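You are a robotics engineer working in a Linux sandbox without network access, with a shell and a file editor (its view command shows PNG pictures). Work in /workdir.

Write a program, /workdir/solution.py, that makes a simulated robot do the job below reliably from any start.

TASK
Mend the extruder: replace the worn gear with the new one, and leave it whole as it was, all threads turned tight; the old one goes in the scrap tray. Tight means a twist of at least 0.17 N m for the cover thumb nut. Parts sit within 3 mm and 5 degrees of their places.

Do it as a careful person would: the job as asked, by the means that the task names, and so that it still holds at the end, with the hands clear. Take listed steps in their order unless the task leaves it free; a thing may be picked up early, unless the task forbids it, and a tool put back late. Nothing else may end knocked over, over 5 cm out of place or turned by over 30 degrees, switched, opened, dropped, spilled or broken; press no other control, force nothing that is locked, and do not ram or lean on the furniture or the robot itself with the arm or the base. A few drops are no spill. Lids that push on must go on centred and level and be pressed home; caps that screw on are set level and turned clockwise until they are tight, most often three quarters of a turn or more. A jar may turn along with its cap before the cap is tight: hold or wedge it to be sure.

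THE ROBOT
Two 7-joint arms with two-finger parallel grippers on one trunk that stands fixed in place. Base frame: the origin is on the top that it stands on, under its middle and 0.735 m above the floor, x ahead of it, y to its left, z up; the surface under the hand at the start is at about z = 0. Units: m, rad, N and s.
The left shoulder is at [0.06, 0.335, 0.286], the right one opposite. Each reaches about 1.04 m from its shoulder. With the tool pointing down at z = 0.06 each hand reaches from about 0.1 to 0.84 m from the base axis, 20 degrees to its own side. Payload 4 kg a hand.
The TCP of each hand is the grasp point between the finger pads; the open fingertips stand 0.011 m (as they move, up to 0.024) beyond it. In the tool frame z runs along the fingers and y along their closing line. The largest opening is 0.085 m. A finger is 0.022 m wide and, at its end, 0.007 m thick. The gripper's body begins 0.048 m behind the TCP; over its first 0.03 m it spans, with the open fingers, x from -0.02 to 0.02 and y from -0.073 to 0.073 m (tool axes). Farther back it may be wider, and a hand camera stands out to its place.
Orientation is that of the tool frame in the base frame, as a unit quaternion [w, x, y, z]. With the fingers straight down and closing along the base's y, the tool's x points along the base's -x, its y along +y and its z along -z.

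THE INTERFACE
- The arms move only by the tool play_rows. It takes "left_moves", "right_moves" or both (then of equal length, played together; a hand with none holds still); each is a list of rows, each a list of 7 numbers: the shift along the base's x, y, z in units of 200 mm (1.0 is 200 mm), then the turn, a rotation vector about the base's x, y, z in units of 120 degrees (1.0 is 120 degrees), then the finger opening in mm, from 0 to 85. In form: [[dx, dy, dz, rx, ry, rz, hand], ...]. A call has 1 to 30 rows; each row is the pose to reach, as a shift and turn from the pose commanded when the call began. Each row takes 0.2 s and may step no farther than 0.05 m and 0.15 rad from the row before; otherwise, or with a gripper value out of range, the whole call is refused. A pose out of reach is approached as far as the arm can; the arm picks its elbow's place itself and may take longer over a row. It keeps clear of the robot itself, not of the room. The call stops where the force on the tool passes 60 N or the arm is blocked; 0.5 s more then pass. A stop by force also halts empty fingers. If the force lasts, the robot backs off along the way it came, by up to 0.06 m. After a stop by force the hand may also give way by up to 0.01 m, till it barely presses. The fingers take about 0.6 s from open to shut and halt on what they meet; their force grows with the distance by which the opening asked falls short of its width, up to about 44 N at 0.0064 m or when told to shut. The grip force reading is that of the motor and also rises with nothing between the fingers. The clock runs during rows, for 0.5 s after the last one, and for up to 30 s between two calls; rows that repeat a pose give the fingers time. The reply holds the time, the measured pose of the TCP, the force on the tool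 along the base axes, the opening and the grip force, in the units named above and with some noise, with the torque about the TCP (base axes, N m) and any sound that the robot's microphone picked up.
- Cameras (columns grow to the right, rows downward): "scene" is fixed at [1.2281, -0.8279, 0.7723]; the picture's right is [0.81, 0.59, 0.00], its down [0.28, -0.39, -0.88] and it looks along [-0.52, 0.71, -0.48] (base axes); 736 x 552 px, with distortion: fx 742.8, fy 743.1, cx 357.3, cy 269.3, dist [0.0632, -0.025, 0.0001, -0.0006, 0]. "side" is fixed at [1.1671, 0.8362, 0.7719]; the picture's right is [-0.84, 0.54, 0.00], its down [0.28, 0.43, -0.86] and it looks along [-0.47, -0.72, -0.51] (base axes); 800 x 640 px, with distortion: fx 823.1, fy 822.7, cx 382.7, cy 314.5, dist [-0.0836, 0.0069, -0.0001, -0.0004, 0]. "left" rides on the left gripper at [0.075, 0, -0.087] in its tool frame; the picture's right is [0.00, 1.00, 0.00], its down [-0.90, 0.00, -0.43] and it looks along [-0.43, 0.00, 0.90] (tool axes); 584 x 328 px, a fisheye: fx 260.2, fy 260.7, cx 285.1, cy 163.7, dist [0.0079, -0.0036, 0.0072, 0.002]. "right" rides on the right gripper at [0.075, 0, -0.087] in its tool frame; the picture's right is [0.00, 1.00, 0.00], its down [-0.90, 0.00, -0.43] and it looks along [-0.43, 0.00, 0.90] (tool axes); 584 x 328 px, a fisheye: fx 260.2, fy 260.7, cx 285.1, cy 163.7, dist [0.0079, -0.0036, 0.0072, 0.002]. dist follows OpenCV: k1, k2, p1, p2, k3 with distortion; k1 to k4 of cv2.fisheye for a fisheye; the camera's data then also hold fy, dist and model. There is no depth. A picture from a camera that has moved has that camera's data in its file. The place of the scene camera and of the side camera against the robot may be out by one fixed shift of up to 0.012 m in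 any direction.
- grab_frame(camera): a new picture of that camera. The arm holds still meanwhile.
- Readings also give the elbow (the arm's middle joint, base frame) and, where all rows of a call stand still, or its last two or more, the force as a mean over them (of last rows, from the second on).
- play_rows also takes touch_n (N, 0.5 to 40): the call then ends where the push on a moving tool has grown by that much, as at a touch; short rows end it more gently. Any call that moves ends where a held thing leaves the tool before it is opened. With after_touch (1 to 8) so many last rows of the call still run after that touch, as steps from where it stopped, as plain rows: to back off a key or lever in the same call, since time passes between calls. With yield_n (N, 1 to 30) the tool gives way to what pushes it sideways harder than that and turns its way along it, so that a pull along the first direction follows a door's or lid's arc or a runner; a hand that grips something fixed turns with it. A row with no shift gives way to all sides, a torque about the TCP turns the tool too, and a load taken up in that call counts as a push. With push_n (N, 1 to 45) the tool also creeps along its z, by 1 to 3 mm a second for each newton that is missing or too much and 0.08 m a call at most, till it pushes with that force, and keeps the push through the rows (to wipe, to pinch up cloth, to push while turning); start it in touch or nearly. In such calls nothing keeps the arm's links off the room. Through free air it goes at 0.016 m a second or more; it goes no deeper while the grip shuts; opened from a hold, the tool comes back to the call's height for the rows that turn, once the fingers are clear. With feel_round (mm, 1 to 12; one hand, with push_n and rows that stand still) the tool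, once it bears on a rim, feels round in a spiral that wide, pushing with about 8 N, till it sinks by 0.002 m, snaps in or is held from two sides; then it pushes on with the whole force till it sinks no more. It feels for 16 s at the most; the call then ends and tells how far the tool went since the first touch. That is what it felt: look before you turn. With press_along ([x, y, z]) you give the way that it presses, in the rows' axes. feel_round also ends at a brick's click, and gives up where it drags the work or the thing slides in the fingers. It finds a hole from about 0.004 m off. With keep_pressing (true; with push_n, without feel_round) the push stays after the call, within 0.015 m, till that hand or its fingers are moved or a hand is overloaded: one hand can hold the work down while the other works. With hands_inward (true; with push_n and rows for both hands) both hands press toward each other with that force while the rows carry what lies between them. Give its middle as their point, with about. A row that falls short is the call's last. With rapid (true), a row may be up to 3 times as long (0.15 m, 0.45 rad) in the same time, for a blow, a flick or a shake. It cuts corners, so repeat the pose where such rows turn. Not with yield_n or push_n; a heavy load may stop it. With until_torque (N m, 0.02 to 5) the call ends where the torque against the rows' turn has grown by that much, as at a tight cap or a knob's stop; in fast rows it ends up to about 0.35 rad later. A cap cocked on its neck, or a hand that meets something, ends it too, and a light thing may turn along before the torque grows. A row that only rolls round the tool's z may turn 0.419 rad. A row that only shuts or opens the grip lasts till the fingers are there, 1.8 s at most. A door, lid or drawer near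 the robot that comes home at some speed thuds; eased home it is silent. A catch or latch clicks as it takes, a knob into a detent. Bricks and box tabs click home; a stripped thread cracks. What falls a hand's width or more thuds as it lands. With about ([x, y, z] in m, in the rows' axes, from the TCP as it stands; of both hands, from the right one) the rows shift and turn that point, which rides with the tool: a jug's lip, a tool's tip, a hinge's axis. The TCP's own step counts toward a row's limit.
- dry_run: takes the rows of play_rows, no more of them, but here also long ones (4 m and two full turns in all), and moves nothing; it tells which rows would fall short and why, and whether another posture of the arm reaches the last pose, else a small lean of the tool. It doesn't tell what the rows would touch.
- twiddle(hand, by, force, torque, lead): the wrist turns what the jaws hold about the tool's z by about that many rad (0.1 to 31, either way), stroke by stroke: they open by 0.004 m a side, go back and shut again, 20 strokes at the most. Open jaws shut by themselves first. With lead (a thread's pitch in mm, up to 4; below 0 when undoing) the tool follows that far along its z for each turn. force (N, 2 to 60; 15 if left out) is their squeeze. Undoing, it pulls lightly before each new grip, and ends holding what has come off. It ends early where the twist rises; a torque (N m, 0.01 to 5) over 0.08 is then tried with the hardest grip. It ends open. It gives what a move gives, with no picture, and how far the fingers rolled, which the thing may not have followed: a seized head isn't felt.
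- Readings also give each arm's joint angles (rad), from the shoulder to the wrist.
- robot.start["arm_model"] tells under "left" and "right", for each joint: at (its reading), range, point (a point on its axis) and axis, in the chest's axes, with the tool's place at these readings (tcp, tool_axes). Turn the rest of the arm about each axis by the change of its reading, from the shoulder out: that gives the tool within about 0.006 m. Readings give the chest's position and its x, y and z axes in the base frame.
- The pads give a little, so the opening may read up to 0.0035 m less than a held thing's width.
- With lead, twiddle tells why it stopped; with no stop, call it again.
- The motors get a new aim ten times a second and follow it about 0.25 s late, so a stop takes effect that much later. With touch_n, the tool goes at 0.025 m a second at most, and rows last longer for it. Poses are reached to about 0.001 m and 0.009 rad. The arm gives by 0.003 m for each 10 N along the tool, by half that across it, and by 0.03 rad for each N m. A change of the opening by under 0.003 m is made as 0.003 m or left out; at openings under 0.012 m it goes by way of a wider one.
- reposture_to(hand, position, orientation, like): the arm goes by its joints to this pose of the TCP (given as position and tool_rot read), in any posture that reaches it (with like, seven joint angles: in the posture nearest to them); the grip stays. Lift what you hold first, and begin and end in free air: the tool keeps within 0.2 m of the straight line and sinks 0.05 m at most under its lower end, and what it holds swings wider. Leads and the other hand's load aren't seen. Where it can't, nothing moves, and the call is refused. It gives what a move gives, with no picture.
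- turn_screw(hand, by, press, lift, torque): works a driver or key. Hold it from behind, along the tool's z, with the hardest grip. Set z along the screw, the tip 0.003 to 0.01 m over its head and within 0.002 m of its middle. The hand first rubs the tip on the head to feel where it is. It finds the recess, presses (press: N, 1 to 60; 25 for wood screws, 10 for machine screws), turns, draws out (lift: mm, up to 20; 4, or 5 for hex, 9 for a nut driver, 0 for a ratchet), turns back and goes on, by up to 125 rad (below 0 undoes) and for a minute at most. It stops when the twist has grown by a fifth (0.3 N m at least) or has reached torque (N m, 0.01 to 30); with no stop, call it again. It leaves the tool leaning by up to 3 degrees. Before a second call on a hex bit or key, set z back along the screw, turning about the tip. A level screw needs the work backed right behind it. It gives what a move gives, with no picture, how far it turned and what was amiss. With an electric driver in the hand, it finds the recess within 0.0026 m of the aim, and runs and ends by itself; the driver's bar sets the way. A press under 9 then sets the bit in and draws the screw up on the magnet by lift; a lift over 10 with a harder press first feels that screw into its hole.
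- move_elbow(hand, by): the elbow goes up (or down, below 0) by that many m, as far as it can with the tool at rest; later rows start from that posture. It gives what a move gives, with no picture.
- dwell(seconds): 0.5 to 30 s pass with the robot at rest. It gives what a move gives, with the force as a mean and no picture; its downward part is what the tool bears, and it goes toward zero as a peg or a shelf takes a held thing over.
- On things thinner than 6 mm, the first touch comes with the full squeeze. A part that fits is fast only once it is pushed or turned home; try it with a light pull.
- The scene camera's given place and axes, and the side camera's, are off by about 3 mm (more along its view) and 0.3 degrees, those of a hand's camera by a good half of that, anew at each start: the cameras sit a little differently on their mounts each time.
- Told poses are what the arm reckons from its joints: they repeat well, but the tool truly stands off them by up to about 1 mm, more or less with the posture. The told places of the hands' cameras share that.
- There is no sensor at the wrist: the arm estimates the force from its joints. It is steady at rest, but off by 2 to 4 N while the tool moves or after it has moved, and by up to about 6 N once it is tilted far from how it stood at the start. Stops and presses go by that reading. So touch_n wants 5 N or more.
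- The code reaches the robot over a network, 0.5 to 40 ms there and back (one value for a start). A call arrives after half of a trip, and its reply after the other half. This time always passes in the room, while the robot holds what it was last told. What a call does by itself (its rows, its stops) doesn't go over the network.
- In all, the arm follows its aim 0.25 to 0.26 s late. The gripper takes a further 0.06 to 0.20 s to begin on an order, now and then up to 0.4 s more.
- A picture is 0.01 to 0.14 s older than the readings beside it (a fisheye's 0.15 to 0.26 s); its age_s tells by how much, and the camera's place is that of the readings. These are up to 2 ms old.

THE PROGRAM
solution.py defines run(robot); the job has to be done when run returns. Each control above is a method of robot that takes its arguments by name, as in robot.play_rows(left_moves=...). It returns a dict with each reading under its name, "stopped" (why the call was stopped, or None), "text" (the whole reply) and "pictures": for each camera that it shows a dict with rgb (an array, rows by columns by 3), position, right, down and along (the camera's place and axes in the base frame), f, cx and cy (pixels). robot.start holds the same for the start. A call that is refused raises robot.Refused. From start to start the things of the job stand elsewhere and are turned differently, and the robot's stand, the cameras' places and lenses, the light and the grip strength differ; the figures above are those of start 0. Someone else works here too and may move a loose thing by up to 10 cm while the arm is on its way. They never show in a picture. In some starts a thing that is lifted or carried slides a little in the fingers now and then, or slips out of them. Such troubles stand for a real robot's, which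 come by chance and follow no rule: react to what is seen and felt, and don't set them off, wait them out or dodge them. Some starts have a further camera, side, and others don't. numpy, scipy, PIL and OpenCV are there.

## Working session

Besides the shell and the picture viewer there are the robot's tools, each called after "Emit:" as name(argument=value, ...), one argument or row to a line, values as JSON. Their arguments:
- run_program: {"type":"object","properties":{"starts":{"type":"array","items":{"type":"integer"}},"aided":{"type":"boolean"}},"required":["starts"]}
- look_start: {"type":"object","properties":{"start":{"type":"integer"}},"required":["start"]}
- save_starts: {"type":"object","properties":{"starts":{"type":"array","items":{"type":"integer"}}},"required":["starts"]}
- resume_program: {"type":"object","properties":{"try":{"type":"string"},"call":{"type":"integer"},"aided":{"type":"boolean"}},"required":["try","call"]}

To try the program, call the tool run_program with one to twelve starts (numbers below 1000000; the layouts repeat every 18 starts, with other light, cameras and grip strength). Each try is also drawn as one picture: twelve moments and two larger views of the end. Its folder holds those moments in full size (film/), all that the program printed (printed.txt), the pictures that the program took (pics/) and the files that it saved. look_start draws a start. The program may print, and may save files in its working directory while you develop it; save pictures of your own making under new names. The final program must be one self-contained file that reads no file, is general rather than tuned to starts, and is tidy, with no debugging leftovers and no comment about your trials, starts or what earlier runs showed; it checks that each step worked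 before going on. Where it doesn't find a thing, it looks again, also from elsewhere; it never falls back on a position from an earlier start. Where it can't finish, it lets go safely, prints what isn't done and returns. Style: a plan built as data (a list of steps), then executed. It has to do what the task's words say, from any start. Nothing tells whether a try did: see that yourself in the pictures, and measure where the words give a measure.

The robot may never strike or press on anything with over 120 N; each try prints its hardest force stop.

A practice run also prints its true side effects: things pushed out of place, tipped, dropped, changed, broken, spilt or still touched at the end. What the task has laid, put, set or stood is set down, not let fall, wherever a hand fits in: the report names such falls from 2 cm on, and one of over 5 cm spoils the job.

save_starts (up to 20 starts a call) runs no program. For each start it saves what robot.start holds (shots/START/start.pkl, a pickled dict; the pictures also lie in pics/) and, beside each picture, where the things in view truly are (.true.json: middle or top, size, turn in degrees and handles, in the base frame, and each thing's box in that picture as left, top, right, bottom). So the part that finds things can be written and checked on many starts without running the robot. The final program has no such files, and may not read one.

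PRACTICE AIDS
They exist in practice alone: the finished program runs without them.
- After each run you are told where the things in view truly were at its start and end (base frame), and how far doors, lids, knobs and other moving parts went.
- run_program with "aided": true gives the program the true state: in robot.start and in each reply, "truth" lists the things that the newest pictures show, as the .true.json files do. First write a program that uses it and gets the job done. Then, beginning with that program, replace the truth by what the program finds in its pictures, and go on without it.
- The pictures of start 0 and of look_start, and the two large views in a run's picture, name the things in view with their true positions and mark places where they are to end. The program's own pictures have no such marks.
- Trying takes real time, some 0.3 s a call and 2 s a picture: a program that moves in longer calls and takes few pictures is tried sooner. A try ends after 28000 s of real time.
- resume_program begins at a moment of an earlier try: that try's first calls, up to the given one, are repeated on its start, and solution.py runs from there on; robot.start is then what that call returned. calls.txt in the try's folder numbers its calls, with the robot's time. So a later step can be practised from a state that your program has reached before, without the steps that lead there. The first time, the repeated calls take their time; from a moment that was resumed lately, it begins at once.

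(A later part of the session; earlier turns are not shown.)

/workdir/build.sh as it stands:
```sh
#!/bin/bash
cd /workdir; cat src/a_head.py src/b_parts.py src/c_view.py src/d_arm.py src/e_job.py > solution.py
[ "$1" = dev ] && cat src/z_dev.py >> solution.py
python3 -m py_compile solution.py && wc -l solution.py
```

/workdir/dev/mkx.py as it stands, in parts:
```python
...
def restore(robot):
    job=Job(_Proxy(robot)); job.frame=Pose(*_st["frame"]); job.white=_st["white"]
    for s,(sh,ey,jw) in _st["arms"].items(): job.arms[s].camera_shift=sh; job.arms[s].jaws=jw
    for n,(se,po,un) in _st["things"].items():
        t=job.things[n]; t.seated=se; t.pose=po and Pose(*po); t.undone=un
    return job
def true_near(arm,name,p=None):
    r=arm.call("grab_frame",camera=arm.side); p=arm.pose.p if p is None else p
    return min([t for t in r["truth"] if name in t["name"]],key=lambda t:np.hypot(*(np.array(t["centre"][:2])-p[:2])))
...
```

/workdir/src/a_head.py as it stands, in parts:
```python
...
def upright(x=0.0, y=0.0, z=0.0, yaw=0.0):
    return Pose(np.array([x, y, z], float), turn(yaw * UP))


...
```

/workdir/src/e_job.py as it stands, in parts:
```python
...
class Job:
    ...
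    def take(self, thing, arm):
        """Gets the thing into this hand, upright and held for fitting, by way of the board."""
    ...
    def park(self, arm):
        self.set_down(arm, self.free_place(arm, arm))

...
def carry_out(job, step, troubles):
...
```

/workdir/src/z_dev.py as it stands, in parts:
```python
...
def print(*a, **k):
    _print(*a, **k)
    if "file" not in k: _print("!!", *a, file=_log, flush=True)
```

```bash
cd /workdir; sed -n 1,330p src/e_job.py
```

```text
# ---------------------------------------------------------------- the job

HOVER = 45 * MM
CLOSE_HEIGHT = 0.152
TWISTS = (0, -90 * DEG, 180 * DEG)      # turns of the hand that put its camera on different sides
STROKE = 2 * WRIST_RANGE
TIGHT = 0.25            # N m, with a margin over the 0.17 asked for


class Job:
    def __init__(self, robot):
        self.start_pictures = robot.start["pictures"]
        readings = dict(robot.start)
        self.right, self.left = Arm(robot, "right", readings), Arm(robot, "left", readings)
        self.arms = {"right": self.right, "left": self.left}
        self.things = job_things()
        self.frame = None       # the extruder's pose
        self.white = {}         # how each camera shows the grey board
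        self.taken = []         # places on the board that turned out not to be free

    # -- the room on the board

    def set_frame(self, frame):
        self.frame = frame
        for thing in self.things.values():
            if thing.seated:
                thing.pose = frame @ thing.seat

    def off_board(self, pose):
        return box_distance(self.frame.inverse().place(pose.p), BOARD_HALF)

    def in_tray(self, pose, margin=0.0):
        tray = self.things["tray"].pose
        half = TRAY.outline.points.max(axis=0)
        return tray is not None and box_distance(tray.inverse().place(pose.p), half) < -margin

    def floor_under(self, pose):
        """The height at which a thing would stand here."""
        return BOARD_TOP * (self.off_board(pose) < 0) + TRAY_FLOOR * self.in_tray(pose)

    def loose_blocks(self, thing):
        return [block_of(other.kind, other.pose) for other in self.things.values()
                if other is not thing and other.pose and not other.seated and not other.lost]

    def blocks(self, thing):
        """All that may be in this thing's way."""
        fixed = [Block(self.frame @ block.pose, block.half) for block in FIXTURES]
        return fixed + self.loose_blocks(thing)

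    def free_place(self, arm, next_arm):
        """A near, clear place for what the arm holds, from which the next arm can take it."""
        thing, kind = arm.held, arm.held.kind
        blocks, rest = self.blocks(thing) + self.taken, self.frame @ COVER_REST
        outline = np.c_[kind.outline.points, np.zeros(len(kind.outline.points))][::2]
        if kind is COVER:
            for place in (rest, rest @ upright(0, -15 * MM)):
                if (clearance(place.raised(COVER.height).place(outline), blocks) > 8 * MM
                        and next_arm.stretch(place) < REACH):
                    return place
        blocks.append(block_of(COVER, rest))
        yaw = min((0, np.pi) if kind.period > np.pi else (0,),
                  key=lambda yaw: arm.strain(self.frame @ upright(yaw=yaw) @ arm.grip.inverse()))
        limit = BOARD_HALF - np.abs(kind.outline.points).max(axis=0) - 10 * MM
        places = [self.frame @ upright(x, y, BOARD_TOP, yaw)
                  for x in np.arange(-limit[0], limit[0], 0.01)
                  for y in np.arange(-limit[1], limit[1], 0.01)]
        places = [place for place in places if not self.in_tray(place)
                  and max(arm.stretch(place), next_arm.stretch(place)) < REACH - 10 * MM]
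        grasp = kind.grasps[0]
        hands = [grasp.hand]
        if kind.swings:
            hands += self.easiest_swing(next_arm, kind, places[0])
        gripper = np.concatenate([hand.place(gripper_shape(grasp.opening)) for hand in hands])
        room, hand_room = (clearance(np.array([place.place(shape) for place in places]), blocks)
                           for shape in (outline, gripper))
        start = arm.aim.at_height(BOARD_TOP)
        ways = np.linspace([start.p] * len(places), [place.p for place in places], 12, axis=1)
        costs = ([place.apart(start) for place in places]
                 - 30 * (np.minimum(room, 30 * MM) + np.minimum(hand_room, 15 * MM))
                 - 2 * np.minimum(clearance(ways, self.loose_blocks(thing)), 40 * MM))
        return places[np.argmin(costs)]

    def hand_poses(self, arm, kind, pose, *grips):
        """The poses of the hand that go with the part at this pose, the easiest first."""
        return sorted((pose @ turned @ grip.inverse() for grip in grips for turned in kind.turns),
                      key=arm.strain)

    def easiest_swing(self, arm, kind, pose):
        """The hand's two poses, in the frame of a fallen part, that turn it best at this pose."""
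        swings = [[turned @ hand for hand in swing] for swing in kind.swings for turned in kind.turns]
        return min(swings, key=lambda swing: arm.strain(pose @ swing[0]))

    def roomiest(self, arm, thing, hands, opening):
        """The first of these poses that leaves the gripper room, and how much room that is."""
        hands = [hand for hand in hands if abs(arm.wrist_for(hand)) < 2.4] or hands
        shape = gripper_shape(opening)
        room = clearance(np.array([hand.place(shape) for hand in hands]), self.blocks(thing))
        best = np.argmax(np.minimum(room, 12 * MM))
        return hands[best], room[best]

    def best_grasp(self, arm, thing):
        """The grasp and the hand's pose for a loose thing: the fitting one, if there is room."""
        options = []
        for grasp in thing.kind.grasps:
            grips = [(grasp.hand @ upright(yaw=yaw)).inverse() for yaw in (0, np.pi)]
            hands = self.hand_poses(arm, thing.kind, thing.pose.levelled(), *grips)
            options.append((grasp, *self.roomiest(arm, thing, hands, grasp.opening)))
        return max(options, key=lambda option: min(option[2], 3 * MM))

    # -- looking

    def view_of(self, camera, picture):
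        if self.frame and camera not in self.white:
            grid = np.mgrid[-1:1:15j, -1:1:30j].reshape(2, -1).T * (BOARD_HALF - 10 * MM)
            grey = View(picture).grey_of(self.frame.place(np.c_[grid, [BOARD_TOP] * len(grid)]))
            if grey is not None:
                self.white[camera] = grey
        arm = self.arms.get(camera)
        return View(picture, self.white.get(camera, np.median(picture["rgb"])),
                    arm.pose.R @ arm.camera_shift if arm else 0.0)

    def look(self, camera):
        picture = self.right.call("grab_frame", camera=camera)["pictures"][camera]
        return self.view_of(camera, picture)

    def fixed_views(self):
        for arm in self.arms.values():
            arm.stand_by()
        yield from (self.look(camera) for camera in self.start_pictures if camera not in self.arms)

    def look_down_on(self, arm, place, height, twist=0.0):
        """A picture from a hand that is as nearly over the place as it reaches."""
        hand = upright(*place.p[:2], height, arm.easy_yaw + twist) @ upright(20 * MM)
        hand = arm.within(REACH - 15 * MM, hand)
        wrist = arm.wrist_for(hand)
        self.clear_way_for(arm)
        arm.travel(hand @ upright(yaw=np.clip(wrist, -2.2, 2.2) - wrist))
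        return self.look(arm.side)

    def may_lie(self, thing, pose, view, far):
        """Whether a likeness that the view shows here, far from where expected or not, counts."""
        colour, points = thing.kind.colour, pose.p[None]
        if self.off_board(pose) > (0 if colour is BROWN else 0.04):     # the table is brown too
            return False
        if colour is DARK and not view.shows_plainly(pose):
            return False
        if colour is DARK and far:      # nothing dark may stand in the line of sight either
            points = np.r_[points, np.linspace(pose.raised(thing.kind.height).p, view.position, 60)]
        return thing.kind is TRAY or clearance(points, self.blocks(thing)) > 4 * MM

    def likely_places(self, view, thing, centre, reach):
        rough = view.candidates(thing.postures[0], centre, reach)
        return list(islice((pose for pose in rough
                            if self.may_lie(thing, pose, view, max(reach) > 0.03)), 4))

    def spot(self, view, thing, centre, reach):
        """Notes the pose of an upright thing if the view shows it within reach of centre."""
        kind = thing.kind
        seen = view.clearest(kind, self.likely_places(view, thing, centre, reach))
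        if seen is None:
            return False
        if kind is COVER:
            seen = view.fit(COVER, seen, [6 * MM, 6 * MM, 11 * MM, 7 * DEG, 0, 2 * DEG], seen.R)
        elif kind is not TRAY:
            seen = seen.at_height(self.floor_under(seen))
        thing.pose, thing.lost = seen, False
        return True

    def examine(self, thing, rough):
        """Notes how a part that may have fallen over lies, if views from three sides show it."""
        arm, rough = self.arm_for(rough), rough.at_height(self.floor_under(rough))
        views = [self.look_down_on(arm, rough, TRAVEL_HEIGHT, twist) for twist in TWISTS]
        if thing.postures[0] is IDLER:      # either end may be the handle
            starts, swivel = [rough, rough @ upright(19 * MM, yaw=np.pi)], 20 * DEG
        else:
            starts, swivel = [rough], np.pi
        score, kind, pose = max((fit_posture(views, kind, start, swivel * (kind.period > 0))
                                 for kind in thing.postures for start in starts),
                                key=lambda fit: fit[0])
        if score < 0.4 or not self.may_lie(thing, pose, views[0], far=False):
            return False
        thing.kind, thing.pose, thing.lost = kind, pose, False
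        return True

    def search(self, thing):
        """Looks for a loose thing from one viewpoint after another."""
        def views():
            if thing.kind in (NEW_GEAR, TRAY):
                yield from self.fixed_views()
            near = [thing.pose] if thing.pose else []
            corners = [self.frame @ upright(x, y) for y in (-0.15, 0.15) for x in (-0.07, 0.07)]
            for places in (near, corners):
                for twist in TWISTS:
                    for place in places:
                        yield self.look_down_on(self.arm_for(place), place, 0.2, twist)

        thing.lost, examined = True, []
        board = self.frame.raised(BOARD_TOP), BOARD_HALF + 0.03
        for view in views():
            if thing.pose is None or not thing.postures[0].falls:
                if self.spot(view, thing, *board):
                    return
                continue
            for place in self.likely_places(view, thing, *board)[:2]:
                if all(place.apart(other) > 10 * MM for other in examined):
                    examined.append(place)
                    if self.examine(thing, place):
                        return
        raise Setback(f"the {thing.name} is nowhere to be seen")

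    def follow(self, thing, view=None):
        """Finds a loose thing again, in this view if it can. Tells if it was as expected."""
        kind, before = thing.kind, thing.pose.levelled()
        if kind.swings:
            found = self.examine(thing, before)
        else:
            found = any(self.spot(view, thing, before, (reach, reach)) for reach in (0.02, 0.11))
        if not found:
            self.search(thing)
        return thing.kind is kind and thing.pose.apart(before) < 3 * MM

    def grip_seen(self, arm, view, depth):
        """The held part's pose in the hand, no farther than depth above or below the last."""
        kind, hand = arm.held.kind, arm.pose
        turns = [0, 5 * DEG, 6 * DEG] if kind.period else [0, 0, 0]
        seen = view.fit(kind, hand @ arm.grip, [8 * MM, 4 * MM, depth] + turns, hand.R)
        return hand.inverse() @ seen

    def check_grip(self, arm):
        """Measures the part in the fingers anew; of a coloured one that has slid, the depth too."""
        view = self.look(arm.side)
        grip = self.grip_seen(arm, view, 0)
        if arm.held.kind.colour is not DARK and grip.apart(arm.grip) > 0.8 * MM:
            grip = self.grip_seen(arm, view, 6 * MM)
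        arm.grip = grip

    # -- handling

    def arm_for(self, pose, wished=None):
        """The wished arm or the right one if it reaches this pose well, else the nearer one."""
        arm = wished or self.right
        if arm.stretch(pose) < REACH:
            return arm
        return min(self.arms.values(), key=lambda arm: arm.stretch(pose))

    def clear_way_for(self, arm):
        (self.left if arm is self.right else self.right).stand_by()

    def hover_over(self, thing, wished):
        """Follows a loose thing till it lies at rest under a hand; tells how to grasp it."""
        if thing.lost:
            self.search(thing)
        for _ in range(8):
            arm, before = self.arm_for(thing.pose, wished), thing.pose.levelled()
            self.clear_way_for(arm)
            grasp, hand, room = self.best_grasp(arm, thing)
            above = hand.raised(HOVER) if room > 0 else hand.at_height(TRAVEL_HEIGHT)
            arm.travel(above, grasp.opening)
            if self.follow(thing, self.look(arm.side)):
                if room < -3 * MM:
                    raise Setback(f"there is no room for the fingers round the {thing.name}")
                return arm, grasp, thing.pose.levelled() @ before.inverse() @ hand
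        raise Setback(f"the {thing.name} does not keep still")

    def take_loose(self, thing, wished):
        arm, grasp, hand = self.hover_over(thing, wished)
        lowest = self.floor_under(hand) + finger_length(grasp.width) + MM
        hand = hand.at_height(max(hand.p[2], lowest))
        self.clear_way_for(arm)
        arm.travel(hand.raised(HOVER), grasp.opening)
        if arm.feel_down(hand, 0, 7, gently_from=0) > 3 * MM:
            raise Setback(f"the fingers came down on something beside the {thing.name}")
        if not arm.close_on(grasp):
            raise Setback(f"the fingers did not get hold of the {thing.name}")
        if thing.kind is NUT:   # its ribs make it tip as the fingers shut; the board levels it
            arm.move(hand.raised(-12 * MM), 2 * MM)
        arm.held, arm.grasp, arm.grip = thing, grasp, arm.pose.inverse() @ thing.pose
        arm.glide(hand.raised(30 * MM))
        if thing.kind.details:
            arm.grip = self.grip_seen(arm, self.look(arm.side), 0)
        arm.rise()

    def turn_over(self, arm, thing):
        """Gives a fallen part a quarter turn toward upright, between two leans of the hand."""
        grasp = thing.kind.grasps[0]
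        swing = [thing.pose @ hand for hand in self.easiest_swing(arm, thing.kind, thing.pose)]
        shape = np.concatenate([hand.place(gripper_shape(grasp.opening)) for hand in swing])
        if clearance(shape, self.blocks(thing)) < 0:
            raise Setback(f"there is no room to turn the {thing.name} over")
        self.clear_way_for(arm)
        arm.travel(swing[0].raised(HOVER), grasp.opening)
        if arm.feel_down(swing[0], 0, 7) > 4 * MM or not arm.close_on(grasp):
            raise Setback(f"the fingers did not get hold of the fallen {thing.name}")
        for hand in swing:
            arm.glide(hand.raised(30 * MM))
        arm.feel_down(swing[1], 3 * MM, 7)
        arm.set_jaws(grasp.opening)
        arm.glide(swing[1].raised(HOVER))
        self.follow(thing)

    def take_seated(self, thing):
        arm, kind, grasp = self.right, thing.kind, thing.kind.grasps[0]
        self.clear_way_for(arm)
        hand = self.hand_poses(arm, kind, thing.pose, grasp.hand.inverse())[0]
        arm.travel(hand.raised(30 * MM), grasp.opening)
        if kind is NUT:
            self.unscrew(thing, hand)
        else:
            arm.feel_down(hand, 0, 8, gently_from=0)
            self.close_on_seated(thing)
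            arm.relax()
        arm.held, arm.grasp, arm.grip = thing, grasp, grasp.hand.inverse()
        free_height = hand.p[2] + kind.lead_in + 5 * MM
        for _ in range(3):
            if not arm.move(arm.aim.at_height(free_height), 4 * MM, touch_n=20):
                thing.seated = False
                return arm.rise()
            arm.relax()
        arm.held = None
        raise Setback(f"the {thing.name} sticks in its seat")

    def close_on_seated(self, thing):
        if not self.right.close_on(thing.kind.grasps[0]):
            thing.seated, thing.lost, thing.pose = False, True, None
            raise Setback(f"the {thing.name} is not in its seat")

    def take(self, thing, arm):
        """Gets the thing into this hand, upright and held for fitting, by way of the board."""
```

```bash
cd /workdir; sed -n 331,700p src/e_job.py; cat src/z_dev.py; cat dev/vt.py dev/vp.py dev/lg dev/scores.sh
```

```text
        for _ in range(6):
            if thing.seated:
                self.take_seated(thing)
            elif not (self.left.held or self.right.held):
                self.take_loose(thing, arm)
            holder = self.left if self.left.held else self.right
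            if holder is arm and arm.grasp is thing.postures[0].grasps[0] and not thing.kind.swings:
                return
            self.set_down(holder, self.free_place(holder, arm))
            if thing.kind.swings:
                self.turn_over(arm, thing)
        raise Setback(f"the {arm.side} hand does not get a proper hold of the {thing.name}")

    def set_down(self, arm, place):
        thing = arm.held
        self.clear_way_for(arm)
        hands = self.hand_poses(arm, thing.kind, place, arm.grip)
        hand = self.roomiest(arm, thing, hands, arm.grasp.opening)[0].levelled()
        arm.travel(hand.raised(40 * MM))
        if arm.feel_down(hand, 12 * MM, 6) > 12 * MM:
            self.taken.append(block_of(thing.kind, place.raised(25 * MM)))
            raise Setback(f"something is in the way of the {thing.name}")
        thing.pose = (arm.pose @ arm.grip).at_height(place.p[2])
        arm.let_go()
        arm.glide(hand.raised(HOVER))
        self.follow(thing, self.look(arm.side))

    def park(self, arm):
        self.set_down(arm, self.free_place(arm, arm))

    def line_up(self, thing, change):
        """Holds the part just over its seat, by what the camera shows of it in the fingers."""
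        arm, kind, seat = self.right, thing.kind, self.frame @ thing.seat

        def seated_hand():
            if kind.period or kind.teeth:
                return self.hand_poses(arm, kind, seat, arm.grip)[0]
            hand = upright(yaw=arm.easy_yaw - 90 * DEG * (kind is NUT))
            return Pose(seat.p - hand.place(arm.grip.p), hand.R)

        self.clear_way_for(arm)
        arm.travel(seated_hand().levelled().at_height(TRAVEL_HEIGHT))
        self.check_grip(arm)
        hand = seated_hand() @ change
        arm.glide(hand.raised(kind.lead_in + 4 * MM))
        return hand

    def insert(self, thing, goes_in):
        """Tries the part in its seat, a little differently each time, and lets go once it is in."""
        arm, kind = self.right, thing.postures[0]
        self.take(thing, arm)
        half_tooth = np.pi / kind.teeth if kind.teeth else 0
        for change in (upright(), upright(yaw=half_tooth), upright(2.5 * MM), upright(-2.5 * MM)):
            hand = self.line_up(thing, change)
            if goes_in(hand):
                thing.seated, thing.pose = True, self.frame @ thing.seat
                return arm.let_go()
            arm.move(arm.aim.at_height(hand.p[2] + kind.lead_in + 4 * MM), 4 * MM)
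        self.park(arm)
        if self.things["cover"].seated:
            self.check_cover()
        raise Setback(f"the {thing.name} did not go into its seat")

    # -- the thumb nuts

    def unscrew(self, nut, hand):
        """Turns the nut back, stroke by stroke, till it comes along with a light pull."""
        arm, opening = self.right, NUT.grasps[0].opening - 5 * MM
        arm.roll(-WRIST_RANGE - arm.wrist)
        arm.feel_down(upright(*hand.p, arm.aim.yaw), 0, 8, gently_from=0)
        for _ in range(14):
            self.close_on_seated(nut)
            arm.roll(STROKE)
            nut.undone += STROKE
            if arm.tug():
                return
            risen = min(nut.undone / (2 * np.pi) * PITCH, NUT.lead_in - MM)
            arm.roll(-STROKE, opening, at=hand.raised(risen))
        raise Setback(f"the {nut.name} does not come undone")

    def catch_thread(self, hand):
        """Sets the nut on its stud and gives it a short turn. Tells whether the thread holds it."""
        arm, believed = self.right, self.right.grip
        arm.feel_down(hand.raised(STUD_TIP), 5 * MM, 6)
        arm.relax()
        arm.move(arm.aim.at_height(arm.pose.p[2] - 2 * MM), MM)
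        slid = arm.pose.p[2] - hand.p[2] - STUD_TIP
        if abs(slid) > 1.2 * MM:
            arm.grip = believed.raised(-np.clip(slid, -3.5 * MM, 3.5 * MM))
        self.check_grip(arm)
        if arm.grip.apart(believed) > 1.5 * MM:     # off its stud, it must not be turned
            return False
        axis = upright(*believed.p)
        arm.move(arm.aim @ axis @ upright(yaw=-60 * DEG) @ axis.inverse())
        arm.move(arm.aim.at_height(arm.pose.p[2]))
        return not arm.tug()

    def screw_down(self, nut, hand):
        """Long strokes run the nut down; short ones that measure the twist make it tight."""
        arm, opening, resisted = self.right, NUT.grasps[0].opening - 5 * MM, False
        for _ in range(30):
            if nut.undone > 0 and not resisted:
                arm.roll(WRIST_RANGE - arm.wrist, opening, at=hand)
                self.close_on_seated(nut)
                start = arm.pose.yaw
                stopped = arm.roll(-STROKE, until_torque=TIGHT)
                nut.undone -= (start + 0.3 - arm.pose.yaw) % (2 * np.pi) - 0.3
                if not stopped:
                    continue
            arm.roll(1.0 - arm.wrist, opening, at=hand)
            rolled, resisted = arm.twiddle(3.0, TIGHT)
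            nut.undone -= rolled
            if resisted and rolled < 0.4:
                return
        raise Setback(f"the {nut.name} does not come tight")

    # -- the steps of the plan

    def spread_arms(self):
        for arm in self.arms.values():
            arm.unwind()

    def find_extruder(self):
        arm = self.right

        def views():
            yield from self.fixed_views()
            for y in (-0.25, -0.05, 0.1):
                yield self.look_down_on(arm, upright(0.53, y), 0.3)

        height = self.things["cover"].seat.p[2]
        for view in views():
            rough = view.find(COVER, upright(0.55, 0, height), (0.25, 0.4))
            if rough:
                close = self.look_down_on(arm, rough, TRAVEL_HEIGHT)
                cover = close.find(COVER, rough, (0.03, 0.03))
                if cover:
                    return self.measure_extruder(cover)
        raise Setback("the extruder is nowhere to be seen")

    def measure_extruder(self, cover):
        """Views from several turns of the wrist give both its pose and the camera's true place."""
        arm = self.right
        arm.camera_shift = np.zeros(3)
        arm.glide(upright(*cover.p[:2], CLOSE_HEIGHT, arm.easy_yaw))
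        views, hands, covers = [], [], []
        for quarter in (0, -1, -2):
            arm.roll(wrap(arm.easy_yaw + quarter * np.pi / 2 - arm.aim.yaw))
            arm.glide(arm.aim)
            views.append(self.look("right"))
            hands.append(arm.pose)
            covers.append(views[-1].fit(COVER, cover, [8 * MM, 8 * MM, 8 * MM, 0, 0, 3 * DEG]))
            if views[-1].match(COVER, covers[-1]) < 0.3:
                raise Setback("the extruder's cover is not seen clearly")
        system = np.concatenate([np.c_[np.eye(2), -hand.R[:2, :2]] for hand in hands])
        seen = np.array([pose.p for pose in covers])
        shift = np.linalg.lstsq(system, seen[:, :2].ravel(), rcond=None)[0][2:]
        arm.camera_shift = np.r_[shift, cover.p[2] - seen[:, 2].mean()]
        centre = covers[0].p + hands[0].R @ arm.camera_shift
        frames = [upright(*centre[:2], 0, covers[0].yaw + yaw) for yaw in (0, np.pi)]
        handle = self.things["idler"].seat.place(np.array([[0.039, 0, IDLER.height]]))
        self.set_frame(max(frames, key=lambda frame: sum(
            view.sample(view.cues(RED)[0], frame.place(handle))[0] for view in views)))
        for camera, picture in self.start_pictures.items():
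            self.view_of(camera, picture)

    def check_cover(self):
        """The cover lies flat only if all under it is home. It also shows if the body has crept."""
        cover = self.things["cover"].pose
        self.right.travel(upright(*cover.p[:2], CLOSE_HEIGHT, self.right.easy_yaw), WIDEST)
        view = self.look("right")
        seen = view.find(COVER, cover, (0.02, 0.02))
        lifted = seen and view.fit(COVER, seen, [5 * MM, 5 * MM, 8 * MM, 0, 0, 2 * DEG])
        if seen is None or abs(lifted.p[2] - cover.p[2]) > 2.5 * MM:
            raise Setback("the cover does not lie in its place")
        self.set_frame(seen.at_height(0))
        return view

    def inspect(self):
        view = self.check_cover()
        for thing in self.things.values():
            if thing.kind is NUT and view.match(NUT, thing.pose, share=0.5) < 0.3:
                raise Setback(f"the {thing.name} is not seen in its seat")

    def remove(self, thing):
        if thing.seated or self.right.held:
            self.take(thing, self.right)
            self.park(self.right)
        else:
            self.search(thing)

    def scrap(self, gear):
        tray = self.things["tray"]
        for _ in range(6):
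            arm = self.arm_for(tray.pose)
            self.take(gear, arm)
            if self.follow(tray, self.look_down_on(arm, tray.pose, 0.19)):
                break
        else:
            raise Setback("the tray does not keep still")
        self.set_down(arm, tray.pose.raised(TRAY_FLOOR))
        self.follow(tray, self.look_down_on(arm, tray.pose, 0.19))
        if not self.in_tray(gear.pose, 15 * MM):
            raise Setback("the worn gear is not in the tray")

    def install(self, thing):
        arm, kind = self.right, thing.postures[0]
        self.insert(thing, lambda hand: arm.feel_down(hand, 5 * MM, 8, kind.lead_in) < 4 * MM)
        arm.move(arm.aim.raised(35 * MM), 10 * MM)
        if kind is COVER:
            self.check_cover()
        elif kind.colour is not DARK:
            view = self.look_down_on(arm, thing.pose, TRAVEL_HEIGHT)
            leeway = [2 * MM, 2 * MM, 0, 0, 0, 2 * DEG if kind.period else 0]
            if view.match(kind, view.fit(kind, thing.pose, leeway)) < 0.4:
                raise Setback(f"the {thing.name} is not seen in its seat")

    def start_thread(self, nut):
        self.insert(nut, self.catch_thread)

    def tighten(self, nut):
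        arm, grasp = self.right, NUT.grasps[0]
        if arm.held or not nut.seated:
            self.start_thread(nut)
        hand = upright(*(nut.pose @ grasp.hand).p, arm.aim.yaw).raised(MM)
        if arm.aim.apart(hand) > 8 * MM:
            arm.travel(hand.raised(30 * MM), grasp.opening)
        arm.feel_down(hand, 0, 8, gently_from=0)
        self.screw_down(nut, hand)
        arm.rise()
        if nut.undone > 2.5 * STROKE:
            nut.undone = 0.0
            self.take(nut, arm)
            raise Setback(f"the {nut.name} went tight before it was down")

    # -- between the steps

    def recover(self):
        """Frees the hands of whatever they have not got hold of, and lifts them."""
        for arm in self.arms.values():
            if arm.held is None and arm.jaws == 0:
                arm.set_jaws(np.clip(arm.opening + 12 * MM, 30 * MM, WIDEST))
            if arm.cramped:
                arm.unwind()
            arm.rise()
        for thing in self.things.values():
            if thing.lost and thing.pose and thing.seat:
                seat = self.frame @ thing.seat
                if thing.pose.apart(seat) < 10 * MM:    # it may have dropped back into its seat
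                    thing.seated, thing.lost, thing.pose = True, False, seat

    def withdraw(self):
        for arm in self.arms.values():
            if arm.held:
                self.park(arm)
        for arm in self.arms.values():
            arm.stand_by()


PLAN = [
    (Job.spread_arms, None),
    (Job.find_extruder, None),
    (Job.search, "new gear"),
    (Job.search, "tray"),
    (Job.remove, "first nut"),
    (Job.check_cover, None),
    (Job.remove, "second nut"),
    (Job.check_cover, None),
    (Job.remove, "cover"),
    (Job.remove, "bearing"),
    (Job.remove, "idler"),
    (Job.scrap, "worn gear"),
    (Job.install, "new gear"),
    (Job.install, "idler"),
    (Job.install, "bearing"),
    (Job.install, "cover"),
    (Job.start_thread, "first nut"),
    (Job.tighten, "first nut"),
    (Job.check_cover, None),
    (Job.start_thread, "second nut"),
    (Job.tighten, "second nut"),
    (Job.inspect, None),
]
TRIES = 7


def describe(step):
    action, name = step
    return f"{action.__name__.replace('_', ' ')} {name or ''}".strip()


def carry_out(job, step, troubles):
    action, name = step
    for attempt in range(TRIES):
        try:
            if attempt:
                job.recover()
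            action(job, *[job.things[name]] if name else [])
            return True
        except troubles as trouble:
            print(f"{describe(step)}: {trouble}")
    return False


def run(robot):
    job = Job(robot)
    troubles = (Setback, robot.Refused)
    left_to_do = list(PLAN)
    while left_to_do and carry_out(job, left_to_do[0], troubles):
        left_to_do.pop(0)
    carry_out(job, (Job.recover, None), troubles)
    carry_out(job, (Job.withdraw, None), troubles)
    print("Not done: " + ", ".join(map(describe, left_to_do)) if left_to_do else
          "The extruder is whole again with its new gear, and the worn gear is in the tray.")


# ================= development tail (logging only) =================
import pickle, traceback, time as _time
_log = open("log.txt", "w"); _count = [0, 0]
def _f(v, n=1): return "(" + " ".join(f"{x:.{n}f}" for x in v) + ")"
def _p(P): return "None" if P is None else f"{_f(P.p*1000)} yaw{P.yaw/DEG:.1f} tilt{P.tilt/DEG:.1f}"
def LOG(*a): print(*a, file=_log, flush=True)
_call = Arm.call
def _logged(self, control, **kw):
    rep = _call(self, control, **kw); _count[0] += 1; r = self.readings
    a = self if control != "grab_frame" else None
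    if a is None:
        _count[1] += 1; cam = kw["camera"]; pic = dict(rep["pictures"][cam])
        pic["state"] = {k: v for k, v in r.items() if k not in ("pictures", "text", "arm_model")}
        j = _job[0]; arm = j.arms.get(cam)
        pic["white"] = j.white.get(cam); pic["shift"] = arm.camera_shift if arm else None
        pic["held"] = (arm.held.name, arm.grip.p, arm.grip.R) if arm and arm.held else None
        pickle.dump(pic, open(f"p{_count[1]:03d}.pkl", "wb"))
        LOG(f"  #{_count[0]} t={r['t']} PIC p{_count[1]:03d} {cam}")
        if arm and arm.held and "truth" in r:
            for t in r["truth"]:
                c = np.array([*t["centre"][:2], t["foot_top_z"][0]]) if "foot_top_z" in t else None
                if c is not None and arm.held.name.split()[-1] in t["name"] and np.linalg.norm(c - arm.pose.p) < .05 and ("thumb" in t["name"]) == (arm.held.kind is NUT):
                    LOG("      truth in hand", t["name"], _f(arm.pose.inverse().place(c) * 1000), "tilt", t["tilt"])
        return rep
    extra = [l for l in rep["text"].split("\n") if not l.startswith(("left_", "right_", "chest", "t:")) and "joints allow" not in l and l.strip()]
    extra = [l.replace("the force on the tool changed by as much as was asked; the commanded pose now lies on the row's line, as far along as the tool got", "TOUCH") for l in extra]
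    s = a.side; opts = {k: v for k, v in kw.items() if not k.endswith("_moves")}
    LOG(f"  #{_count[0]} t={r['t']} {s[0]} {traceback.extract_stack()[-3].name}<{traceback.extract_stack()[-4].name} {opts or ''} {_p(a.pose)} F{_f(r[s+'_force'],0)} Tz{r[s+'_torque'][2]:.2f} o={a.opening*1000:.1f}/{r[s+'_gripper_force']:.0f} w={a.wrist:.2f} ez={r[s+'_elbow'][2]:.2f}", extra or "")
    return rep
Arm.call = _logged
_job = [None]; _init = Job.__init__
def _init2(self, robot): _init(self, robot); _job[0] = self
Job.__init__ = _init2
def _wrap(cls, name, show):
    inner = getattr(cls, name)
    def outer(self, *a, **k):
        out = inner(self, *a, **k); LOG("    =", name, show(self, out, *a)); return out
    outer.__name__ = name; setattr(cls, name, outer)
_wrap(Job, "spot", lambda j, o, v, t, *a: f"{t.name} r{max(a[1])*1000:.0f} " + (f"{_p(t.pose)} m{v.match(t.kind, t.pose):.2f}" if o else "None"))
_wrap(Job, "examine", lambda j, o, t, r: f"{t.name} {o} posture {t.postures.index(t.kind)} {_p(t.pose)} rough {_p(r)}" + "".join(f" TRUE {x['name']} {_f(np.array(x['centre'])*1000)} tilt {x['tilt']}" for x in j.right.readings.get("truth", []) if "tilt" in x and np.hypot(*(np.array(x["centre"]) - r.p)[:2]) < .03))
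_fp = fit_posture
def fit_posture(*a):
    o = _fp(*a); LOG(f"      fit {o[0]:.2f} {_p(o[2])}"); return o
_wrap(Job, "check_cover", lambda j, o: _p(j.frame))
_wrap(Job, "free_place", lambda j, o, *a: _p(j.frame.inverse() @ o))
_wrap(Job, "best_grasp", lambda j, o, arm, t: f"{t.kind.grasps.index(o[0])} {_p(o[1])} room {o[2]*1000:.0f}")
_wrap(Job, "screw_down", lambda j, o, n, h: f"undone {n.undone:.1f}")
PLAN = [(getattr(Job, a.__name__), n) for a, n in PLAN]
_wrap(Job, "grip_seen", lambda j, o, arm, v, d: f"{arm.held.name} depth{d*1000:.0f} {_p(o)} was {_p(arm.grip)}")
_wrap(Job, "measure_extruder", lambda j, o, c: f"{_p(j.frame)} shift {_f(j.right.camera_shift*1000, 2)} white {j.white}")
_wrap(Arm, "feel_down", lambda a, o, *r: f"short {o*1000:.1f}")
_wrap(Arm, "tug", lambda a, o: o)
_fd = Arm.feel_down
def _fd2(self, *a, **k):
    if self.held: self.call("grab_frame", camera=self.side)
    return _fd(self, *a, **k)
Arm.feel_down = _fd2
_carry = carry_out
def carry_out(job, step, troubles):
    LOG("STEP", describe(step), "call", _count[0])
    pickle.dump(dict(frame=job.frame and (job.frame.p, job.frame.R), white=job.white, step=describe(step),
                     arms={s: (a.camera_shift, a.easy_yaw, a.jaws) for s, a in job.arms.items()},
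                     postures={n: t.postures.index(t.kind) for n, t in job.things.items()},
                     things={n: (t.seated, t.pose and (t.pose.p, t.pose.R), t.undone) for n, t in job.things.items()}), open(f"state{_count[0]:03d}.pk", "wb"))
    return _carry(job, step, troubles)
_print = print
def print(*a, **k):
    _print(*a, **k)
    if "file" not in k: _print("!!", *a, file=_log, flush=True)
import sys,glob,json,pickle,time; sys.path.insert(0,'/workdir/dev')
import vw
for f in ('a_head','b_parts','c_view'): exec(open(f'/workdir/src/{f}.py').read())
np.set_printoptions(precision=2,suppress=True,linewidth=220)
def q2m(q): return Rotation.from_quat([q[1], q[2], q[3], q[0]]).as_matrix()
FLIP=np.diag([-1.,1,-1])
def hand(c,h='right'): s=c['state']; return Pose(np.array(s[h+'_position']),q2m(s[h+'_tool_rot'])@FLIP)
def whitefor(c,p):
    G=np.stack(np.meshgrid(np.linspace(-.14,.14,15),np.linspace(-.29,.29,30),[0]),-1).reshape(-1,3)+[p[0],p[1],.011]
    return View(c).grey_of(G)
def fp(P): 
    v=np.degrees(Rotation.from_matrix(P.R@turn(-P.yaw*UP)).as_rotvec()); return '(%.2f %.2f %.2f | tx%.1f ty%.1f yaw%.1f)'%(*P.p*1000,v[0],v[1],np.degrees(P.yaw))
def draw(v,kind,pose,S=4,half=60):
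    u,w=v.pixels(pose.place(np.array([0,0,kind.height/2]))); x0=int(np.clip(u-half,0,v.rgb.shape[1]-2*half)); y0=int(np.clip(w-half,0,v.rgb.shape[0]-2*half))
    im=vw.gam(cv2.resize(v.data['rgb'][y0:y0+2*half,x0:x0+2*half],None,fx=S,fy=S,interpolation=cv2.INTER_CUBIC)).copy()
    a,b=v.edge_pairs(kind,pose)
    P=np.where((np.linalg.norm(a-b,axis=1)<.0026)[:,None],(a+b)/2,a)
    for u,w in zip(*v.pixels(pose.place(P))): cv2.circle(im,(int((u-x0+.5)*S),int((w-y0+.5)*S)),1,(255,0,255),-1)
    return im
def L(f):
    c=vw.load(f); arm='right' if c['model']=='fisheye' else None
    st=c.get('state'); sh=0.0
    if c.get('shift') is not None:
        side=min(('left','right'),key=lambda h:np.linalg.norm(np.array(st[h+'_position'])-c['position'])); c['side']=side
        sh=hand(c,side).R@c['shift']
    w=c.get('white'); w=np.median(c['rgb']) if w is None else w
    return c,View(c,w,sh)
def truth(c,name): return [t for t in c['state'].get('truth',[]) if name in t['name']]
def tpose(t,off=(0,0)):
    P=upright(*t['centre'][:2],t['foot_top_z'][0],np.radians(t['yaw']-90)); return P@upright(-off[0],-off[1])
exec(open('/workdir/dev/vt.py').read())
import re,os
def spots(name,pats):
    out=[]
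    for pat in pats:
      for d in sorted(glob.glob(f'runs/{pat}_*')):
        for l in open(d+'/log.txt'):
            m=re.search(r'PIC (p\d+) (\w+)',l)
            if m: pic=m[1]; cam=m[2]
            m=re.search(r'= spot (%s) r(\d+) \(([-\d. ]+)\) yaw([-\d.]+)'%name,l)
            if m and cam in('left','right'): out.append((d,pic,upright(*np.array(m[3].split(),float)*MM,float(m[4])*DEG),int(m[2])))
    return out
TH=job_things()
def fits(v,postures,rough):
    out=[]
    for kind in postures:
        pose_of=lambda x: rough@upright(x[0],x[1],0,x[2])
        sw=10*DEG if postures[0].period else kind.period/2
        b=differential_evolution(lambda x:-v.agreement(kind,pose_of(x)),[(-.012,.012),(-.012,.012),(-sw,sw)],popsize=10,maxiter=30,tol=2e-3,recombination=.9,seed=0,polish=False)
        out.append((-b.fun,kind,pose_of(b.x)))
    return out
def show(v,kind,pose,half=45,S=2.6):
    u,w=v.pixels(pose.place(np.array([0,0,.008]))); x0=int(np.clip(u-half,0,584-2*half)); y0=int(np.clip(w-half,0,328-2*half))
    im=vw.gam(cv2.resize(v.data['rgb'][y0:y0+2*half,x0:x0+2*half],None,fx=S,fy=S,interpolation=cv2.INTER_CUBIC)).copy()
    for pc in kind.pieces:
        c=np.int32(((np.stack(v.pixels(pose.place(pc.points)),1)-[x0,y0])+.5)*S); cv2.polylines(im,[cv2.convexHull(c)],True,(255,0,255) if pc.colour else (0,255,0),1)
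    return im
#!/bin/bash
# lg run from to
awk -v a=$2 -v b=$3 '{ if (match($0,/^  #[0-9]+/)) n=substr($0,4,RLENGTH-3)+0; if (n>=a && n<=b) print }' /workdir/runs/$1/log.txt | sed 's/; the commanded.*//; s/ t=[0-9.]*//; s/ tilt0\.[0-4]//g; s/move<//; s/stopped in row/row/; s/ (right hand)//; s/ was (.*//; '"s/'touch_n': //" | cut -c1-${4:-170}
#!/bin/bash
# lowest match scores per thing and every miss, for runs matching $1
for n in "new gear" "worn gear" tray cover idler bearing "first nut" "second nut"; do echo -n "$n: "; grep -H "= spot $n r" /workdir/runs/$1/log.txt | grep -v None | sed -E 's/.*start([0-9]+).* (r[0-9]+) .* m([-0-9.]+)$/\3@\1\2/' | sort -n | head -6 | tr '\n' ' '; echo; done
grep -H "= spot .* None" /workdir/runs/$1/log.txt | sed -E 's/.*start([0-9]+).*spot (.*) None/\1 \2/' | sort | uniq -c | awk '{$1=$1};1' | tr '\n' ';'
```

```bash
cd /workdir; ls runs | grep 019; for s in 0 3 13 14; do echo == $s; grep -n "^!!" runs/019_start$s/log.txt | head -8; grep STEP runs/019_start$s/log.txt | tr '\n' ';'; echo; ls runs/019_start$s/*.pk | xargs -n1 basename | tr '\n' ' '; echo; done; dev/lg 019_start0 80 88
```

```text
019_start0
019_start12
019_start13
019_start14
019_start3
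019_start9
== 0
100:!! INJECT drop first nut (597.9 -164.2 11.0) yaw2.7 tilt0.0 room 11
103:!! remove first nut: the first nut slipped out of the fingers
163:!! remove first nut: the first nut is nowhere to be seen
224:!! remove first nut: the first nut is nowhere to be seen
285:!! remove first nut: the first nut is nowhere to be seen
346:!! remove first nut: the first nut is nowhere to be seen
407:!! remove first nut: the first nut is nowhere to be seen
468:!! remove first nut: the first nut is nowhere to be seen
STEP spread arms call 0;STEP find extruder call 3;STEP search new gear call 16;STEP search tray call 20;STEP remove first nut call 21;STEP recover call 352;STEP withdraw call 352;
state000.pk state003.pk state016.pk state020.pk state021.pk state352.pk 
== 3
188:!! INJECT drop second nut (550.5 92.6 11.0) yaw-0.7 tilt0.0 room 31
191:!! remove second nut: the second nut slipped out of the fingers
252:!! INJECT drop idler (506.9 -177.8 11.0) yaw-0.8 tilt0.0 room 18
255:!! remove idler: the idler slipped out of the fingers
269:!! scrap worn gear: the worn gear slipped out of the fingers
309:!! scrap worn gear: the fingers came down on something beside the worn gear
320:!! scrap worn gear: the fingers came down on something beside the worn gear
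331:!! scrap worn gear: the fingers came down on something beside the worn gear
STEP spread arms call 0;STEP find extruder call 3;STEP search new gear call 16;STEP search tray call 20;STEP remove first nut call 21;STEP check cover call 88;STEP remove second nut call 92;STEP check cover call 158;STEP remove cover call 161;STEP remove bearing call 174;STEP remove idler call 189;STEP scrap worn gear call 202;STEP recover call 343;STEP withdraw call 344;
state000.pk state003.pk state016.pk state020.pk state021.pk state088.pk state092.pk state158.pk state161.pk state174.pk state189.pk state202.pk state343.pk state344.pk 
== 13
101:!! INJECT drop first nut (592.5 -158.3 11.0) yaw3.4 tilt0.0 room 3
104:!! remove first nut: the first nut slipped out of the fingers
164:!! remove first nut: the first nut is nowhere to be seen
225:!! remove first nut: the first nut is nowhere to be seen
286:!! remove first nut: the first nut is nowhere to be seen
347:!! remove first nut: the first nut is nowhere to be seen
408:!! remove first nut: the first nut is nowhere to be seen
469:!! remove first nut: the first nut is nowhere to be seen
STEP spread arms call 0;STEP find extruder call 4;STEP search new gear call 17;STEP search tray call 21;STEP remove first nut call 22;STEP recover call 353;STEP withdraw call 353;
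state000.pk state004.pk state017.pk state021.pk state022.pk state353.pk 
== 14
100:!! INJECT drop first nut (557.7 -130.9 11.0) yaw0.8 tilt0.0 room 26
103:!! remove first nut: the first nut slipped out of the fingers
163:!! remove first nut: the first nut is nowhere to be seen
224:!! remove first nut: the first nut is nowhere to be seen
285:!! remove first nut: the first nut is nowhere to be seen
346:!! remove first nut: the first nut is nowhere to be seen
407:!! remove first nut: the first nut is nowhere to be seen
468:!! remove first nut: the first nut is nowhere to be seen
STEP spread arms call 0;STEP find extruder call 3;STEP search new gear call 16;STEP search tray call 20;STEP remove first nut call 21;STEP recover call 352;STEP withdraw call 352;
state000.pk state003.pk state016.pk state020.pk state021.pk state352.pk 
  #80 r roll<travel  (571.3 -121.0 168.7) yaw-82.3 F(-1 0 -2) Tz-0.06 o=24.9/44 w=1.31 ez=0.61 
  #81 r glide  (598.3 -164.8 167.6) yaw-87.2 F(-0 -0 -1) Tz-0.06 o=24.9/44 w=1.32 ez=0.60 
!! INJECT drop first nut (597.9 -164.2 11.0) yaw2.7 room 11
  #82 r travel<set_down  (598.2 -164.7 167.6) yaw-87.2 F(-0 -0 -1) Tz-0.08 o=0.0/31 w=1.32 ez=0.60 ['heard: thud']
  #83 r glide  (612.3 -186.7 167.5) yaw-89.9 F(-2 -2 1) Tz-0.03 o=0.0/31 w=1.32 ez=0.60 
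!! remove first nut: the first nut slipped out of the fingers
  #84 r set_jaws<recover  (612.2 -186.6 168.4) yaw-89.9 F(-2 -2 0) Tz-0.02 o=30.0/0 w=1.32 ez=0.60 
  #85 r glide  (612.4 -207.0 200.6) yaw-89.9 F(0 -0 1) Tz-0.15 o=30.0/0 w=1.35 ez=0.61 
  #86 PIC p008 right
    = spot first nut r330 None
  #87 r roll<travel  (612.3 -206.2 199.9) yaw177.4 F(2 -1 1) Tz-0.02 o=30.0/0 w=0.31 ez=0.53 
  #88 r glide  (592.1 -186.9 199.6) yaw179.9 F(1 -1 0) Tz0.04 o=30.0/0 w=0.33 ez=0.54 
```

```bash
cd /workdir; dev/lg 019_start13 80 88 | head -14; dev/lg 019_start3 210 222 | head -30; cat > dev/x.py <<'EOF'
def run(robot):
    job = restore(robot); nut = job.things["first nut"]; nut.lost = True; nut.seated = False; nut.pose = upright(0.612, -0.1866, 0.14); nut.undone = 40
    troubles = (Setback, robot.Refused)
    def get(job, thing): job.take(thing, job.right); job.park(job.right)
    print(carry_out(job, (get, "first nut"), troubles))
    print(true_near(job.right, "nut"))
EOF
python3 dev/mkx.py 019_start0 21 0 dev/x.py
```

```text
  #80 r glide  (569.9 -122.3 167.7) yaw26.9 F(1 -2 -2) Tz-0.07 o=24.8/43 w=2.53 ez=0.48 
    = free_place (42.2 -117.8 11.0) yaw0.0
  #81 r roll<travel  (570.1 -122.4 169.1) yaw-82.1 F(-1 1 -1) Tz0.07 o=24.8/43 w=1.33 ez=0.61 
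  #82 r glide  (592.3 -158.9 168.0) yaw-86.4 F(-1 -0 -1) Tz0.16 o=24.8/43 w=1.34 ez=0.61 
!! INJECT drop first nut (592.5 -158.3 11.0) yaw3.4 room 3
  #83 r travel<set_down  (592.3 -158.8 168.0) yaw-86.4 F(-1 -0 -1) Tz0.17 o=0.0/30 w=1.34 ez=0.61 ['heard: thud']
  #84 r glide  (612.0 -188.9 167.6) yaw-90.0 F(-0 -1 1) Tz0.01 o=0.0/30 w=1.35 ez=0.60 
!! remove first nut: the first nut slipped out of the fingers
  #85 r set_jaws<recover  (611.9 -188.8 167.6) yaw-90.0 F(-0 -1 1) Tz0.02 o=30.0/0 w=1.35 ez=0.60 
  #86 r glide  (611.7 -208.6 200.0) yaw-90.0 F(0 0 -0) Tz0.02 o=30.0/0 w=1.38 ez=0.61 
  #87 PIC p008 right
    = spot first nut r330 None
  #88 r roll<travel  (612.1 -208.9 199.8) yaw177.5 F(-1 -0 2) Tz0.09 o=30.0/0 w=0.33 ez=0.52 
  #210 r set_jaws<recover  (476.3 71.8 181.1) yaw-90.6 F(1 -0 -0) Tz0.05 o=30.0/0 w=0.81 ez=0.60 
  #211 r glide  (476.2 51.5 200.3) yaw-90.2 F(-0 2 -1) Tz0.11 o=30.0/0 w=0.84 ez=0.61 
  #212 PIC p018 right
    = spot worn gear r330 None
  #213 r roll<travel  (475.7 51.7 200.2) yaw177.4 F(0 0 0) Tz0.08 o=30.0/0 w=-0.20 ez=0.53 
  #214 r glide  (455.7 72.0 200.0) yaw180.0 F(1 0 0) Tz0.04 o=30.0/0 w=-0.21 ez=0.53 
  #215 PIC p019 right
    = spot worn gear r330 None
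  #216 r roll<travel  (456.4 72.1 199.5) yaw89.8 tilt0.5 F(0 1 -1) Tz0.04 o=30.0/0 w=-1.68 ez=0.48 
  #217 r glide  (476.4 91.5 199.8) yaw90.2 F(-1 1 0) Tz0.10 o=30.0/0 w=-1.75 ez=0.47 
  #218 PIC p020 right
    = spot worn gear r330 None
  #219 r roll<travel  (477.7 91.6 200.3) yaw-64.4 F(-2 1 0) Tz0.12 o=30.0/0 w=0.75 ez=0.52 
  #220 r glide  (448.6 -192.1 200.2) yaw-90.0 F(-1 2 -0) Tz0.03 o=30.0/0 w=0.55 ez=0.61 
  #221 PIC p021 right
    = spot worn gear r330 None
  #222 r glide  (589.4 -193.6 199.7) yaw-90.0 F(-1 -1 -0) Tz0.05 o=30.0/0 w=0.78 ez=0.55 
1477 solution.py
```

Emit:
resume_program(
  try="019_start0",
  call=85,
  aided=true,
)

```text
start 0: the program ran to its end; ended at 447 s after 212 calls; force stops 0; side effects: none; picture: runs/023_start0/film.png
truly, at the start (base frame, m): new gear middle [0.652, -0.092, 0.024], turned 102.0 degrees; idler arm middle [0.58, -0.049, 0.086], turned 90.0 degrees; shaft bearing middle [0.57, -0.07, 0.099], turned 90.0 degrees; gear cover middle [0.57, -0.07, 0.098], turned 90.0 degrees; cover thumb nut middle [0.57, -0.122, 0.108], turned 90.0 degrees; cover thumb nut middle [0.57, -0.018, 0.108], turned 90.0 degrees; worn gear middle [0.57, -0.07, 0.082], turned 90.0 degrees; extruder scrap top [0.645, 0.155, 0.015], turned 90.0 degrees; leaflet middle [0.291, -0.098, 0.133], turned 94.0 degrees; extruder body middle [0.57, -0.07, 0.059], turned 90.0 degrees; extruder service board middle [0.57, -0.07, 0.011], turned 90.0 degrees; scrap tray middle [0.645, 0.155, 0.023], turned 90.0 degrees
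truly, at the end (base frame, m): new gear middle [0.652, -0.091, 0.024], turned 102.0 degrees; idler arm middle [0.58, -0.049, 0.086], turned 90.0 degrees; shaft bearing middle [0.57, -0.07, 0.099], turned 90.0 degrees; gear cover middle [0.57, -0.07, 0.098], turned 90.0 degrees; cover thumb nut middle [0.462, 0.012, 0.018], turned -45.0 degrees; cover thumb nut middle [0.57, -0.018, 0.108], turned 90.0 degrees; worn gear middle [0.57, -0.07, 0.082], turned 90.0 degrees; extruder scrap top [0.645, 0.156, 0.015], turned 90.0 degrees; extruder body middle [0.57, -0.07, 0.059], turned 90.0 degrees; extruder service board middle [0.57, -0.07, 0.011], turned 90.0 degrees; leaflet middle [0.291, -0.098, 0.133], turned 94.0 degrees; scrap tray middle [0.645, 0.156, 0.023], turned 90.0 degrees
get first nut: the fingers did not get hold of the fallen first nut
True
{'name': 'cover thumb nut', 'centre': [0.462, 0.012, 0.018], 'size': [0.025, 0.025, 0.014], 'yaw': -45.0, 'tilt': 0, 'foot_top_z': [0.011, 0.025]}
```

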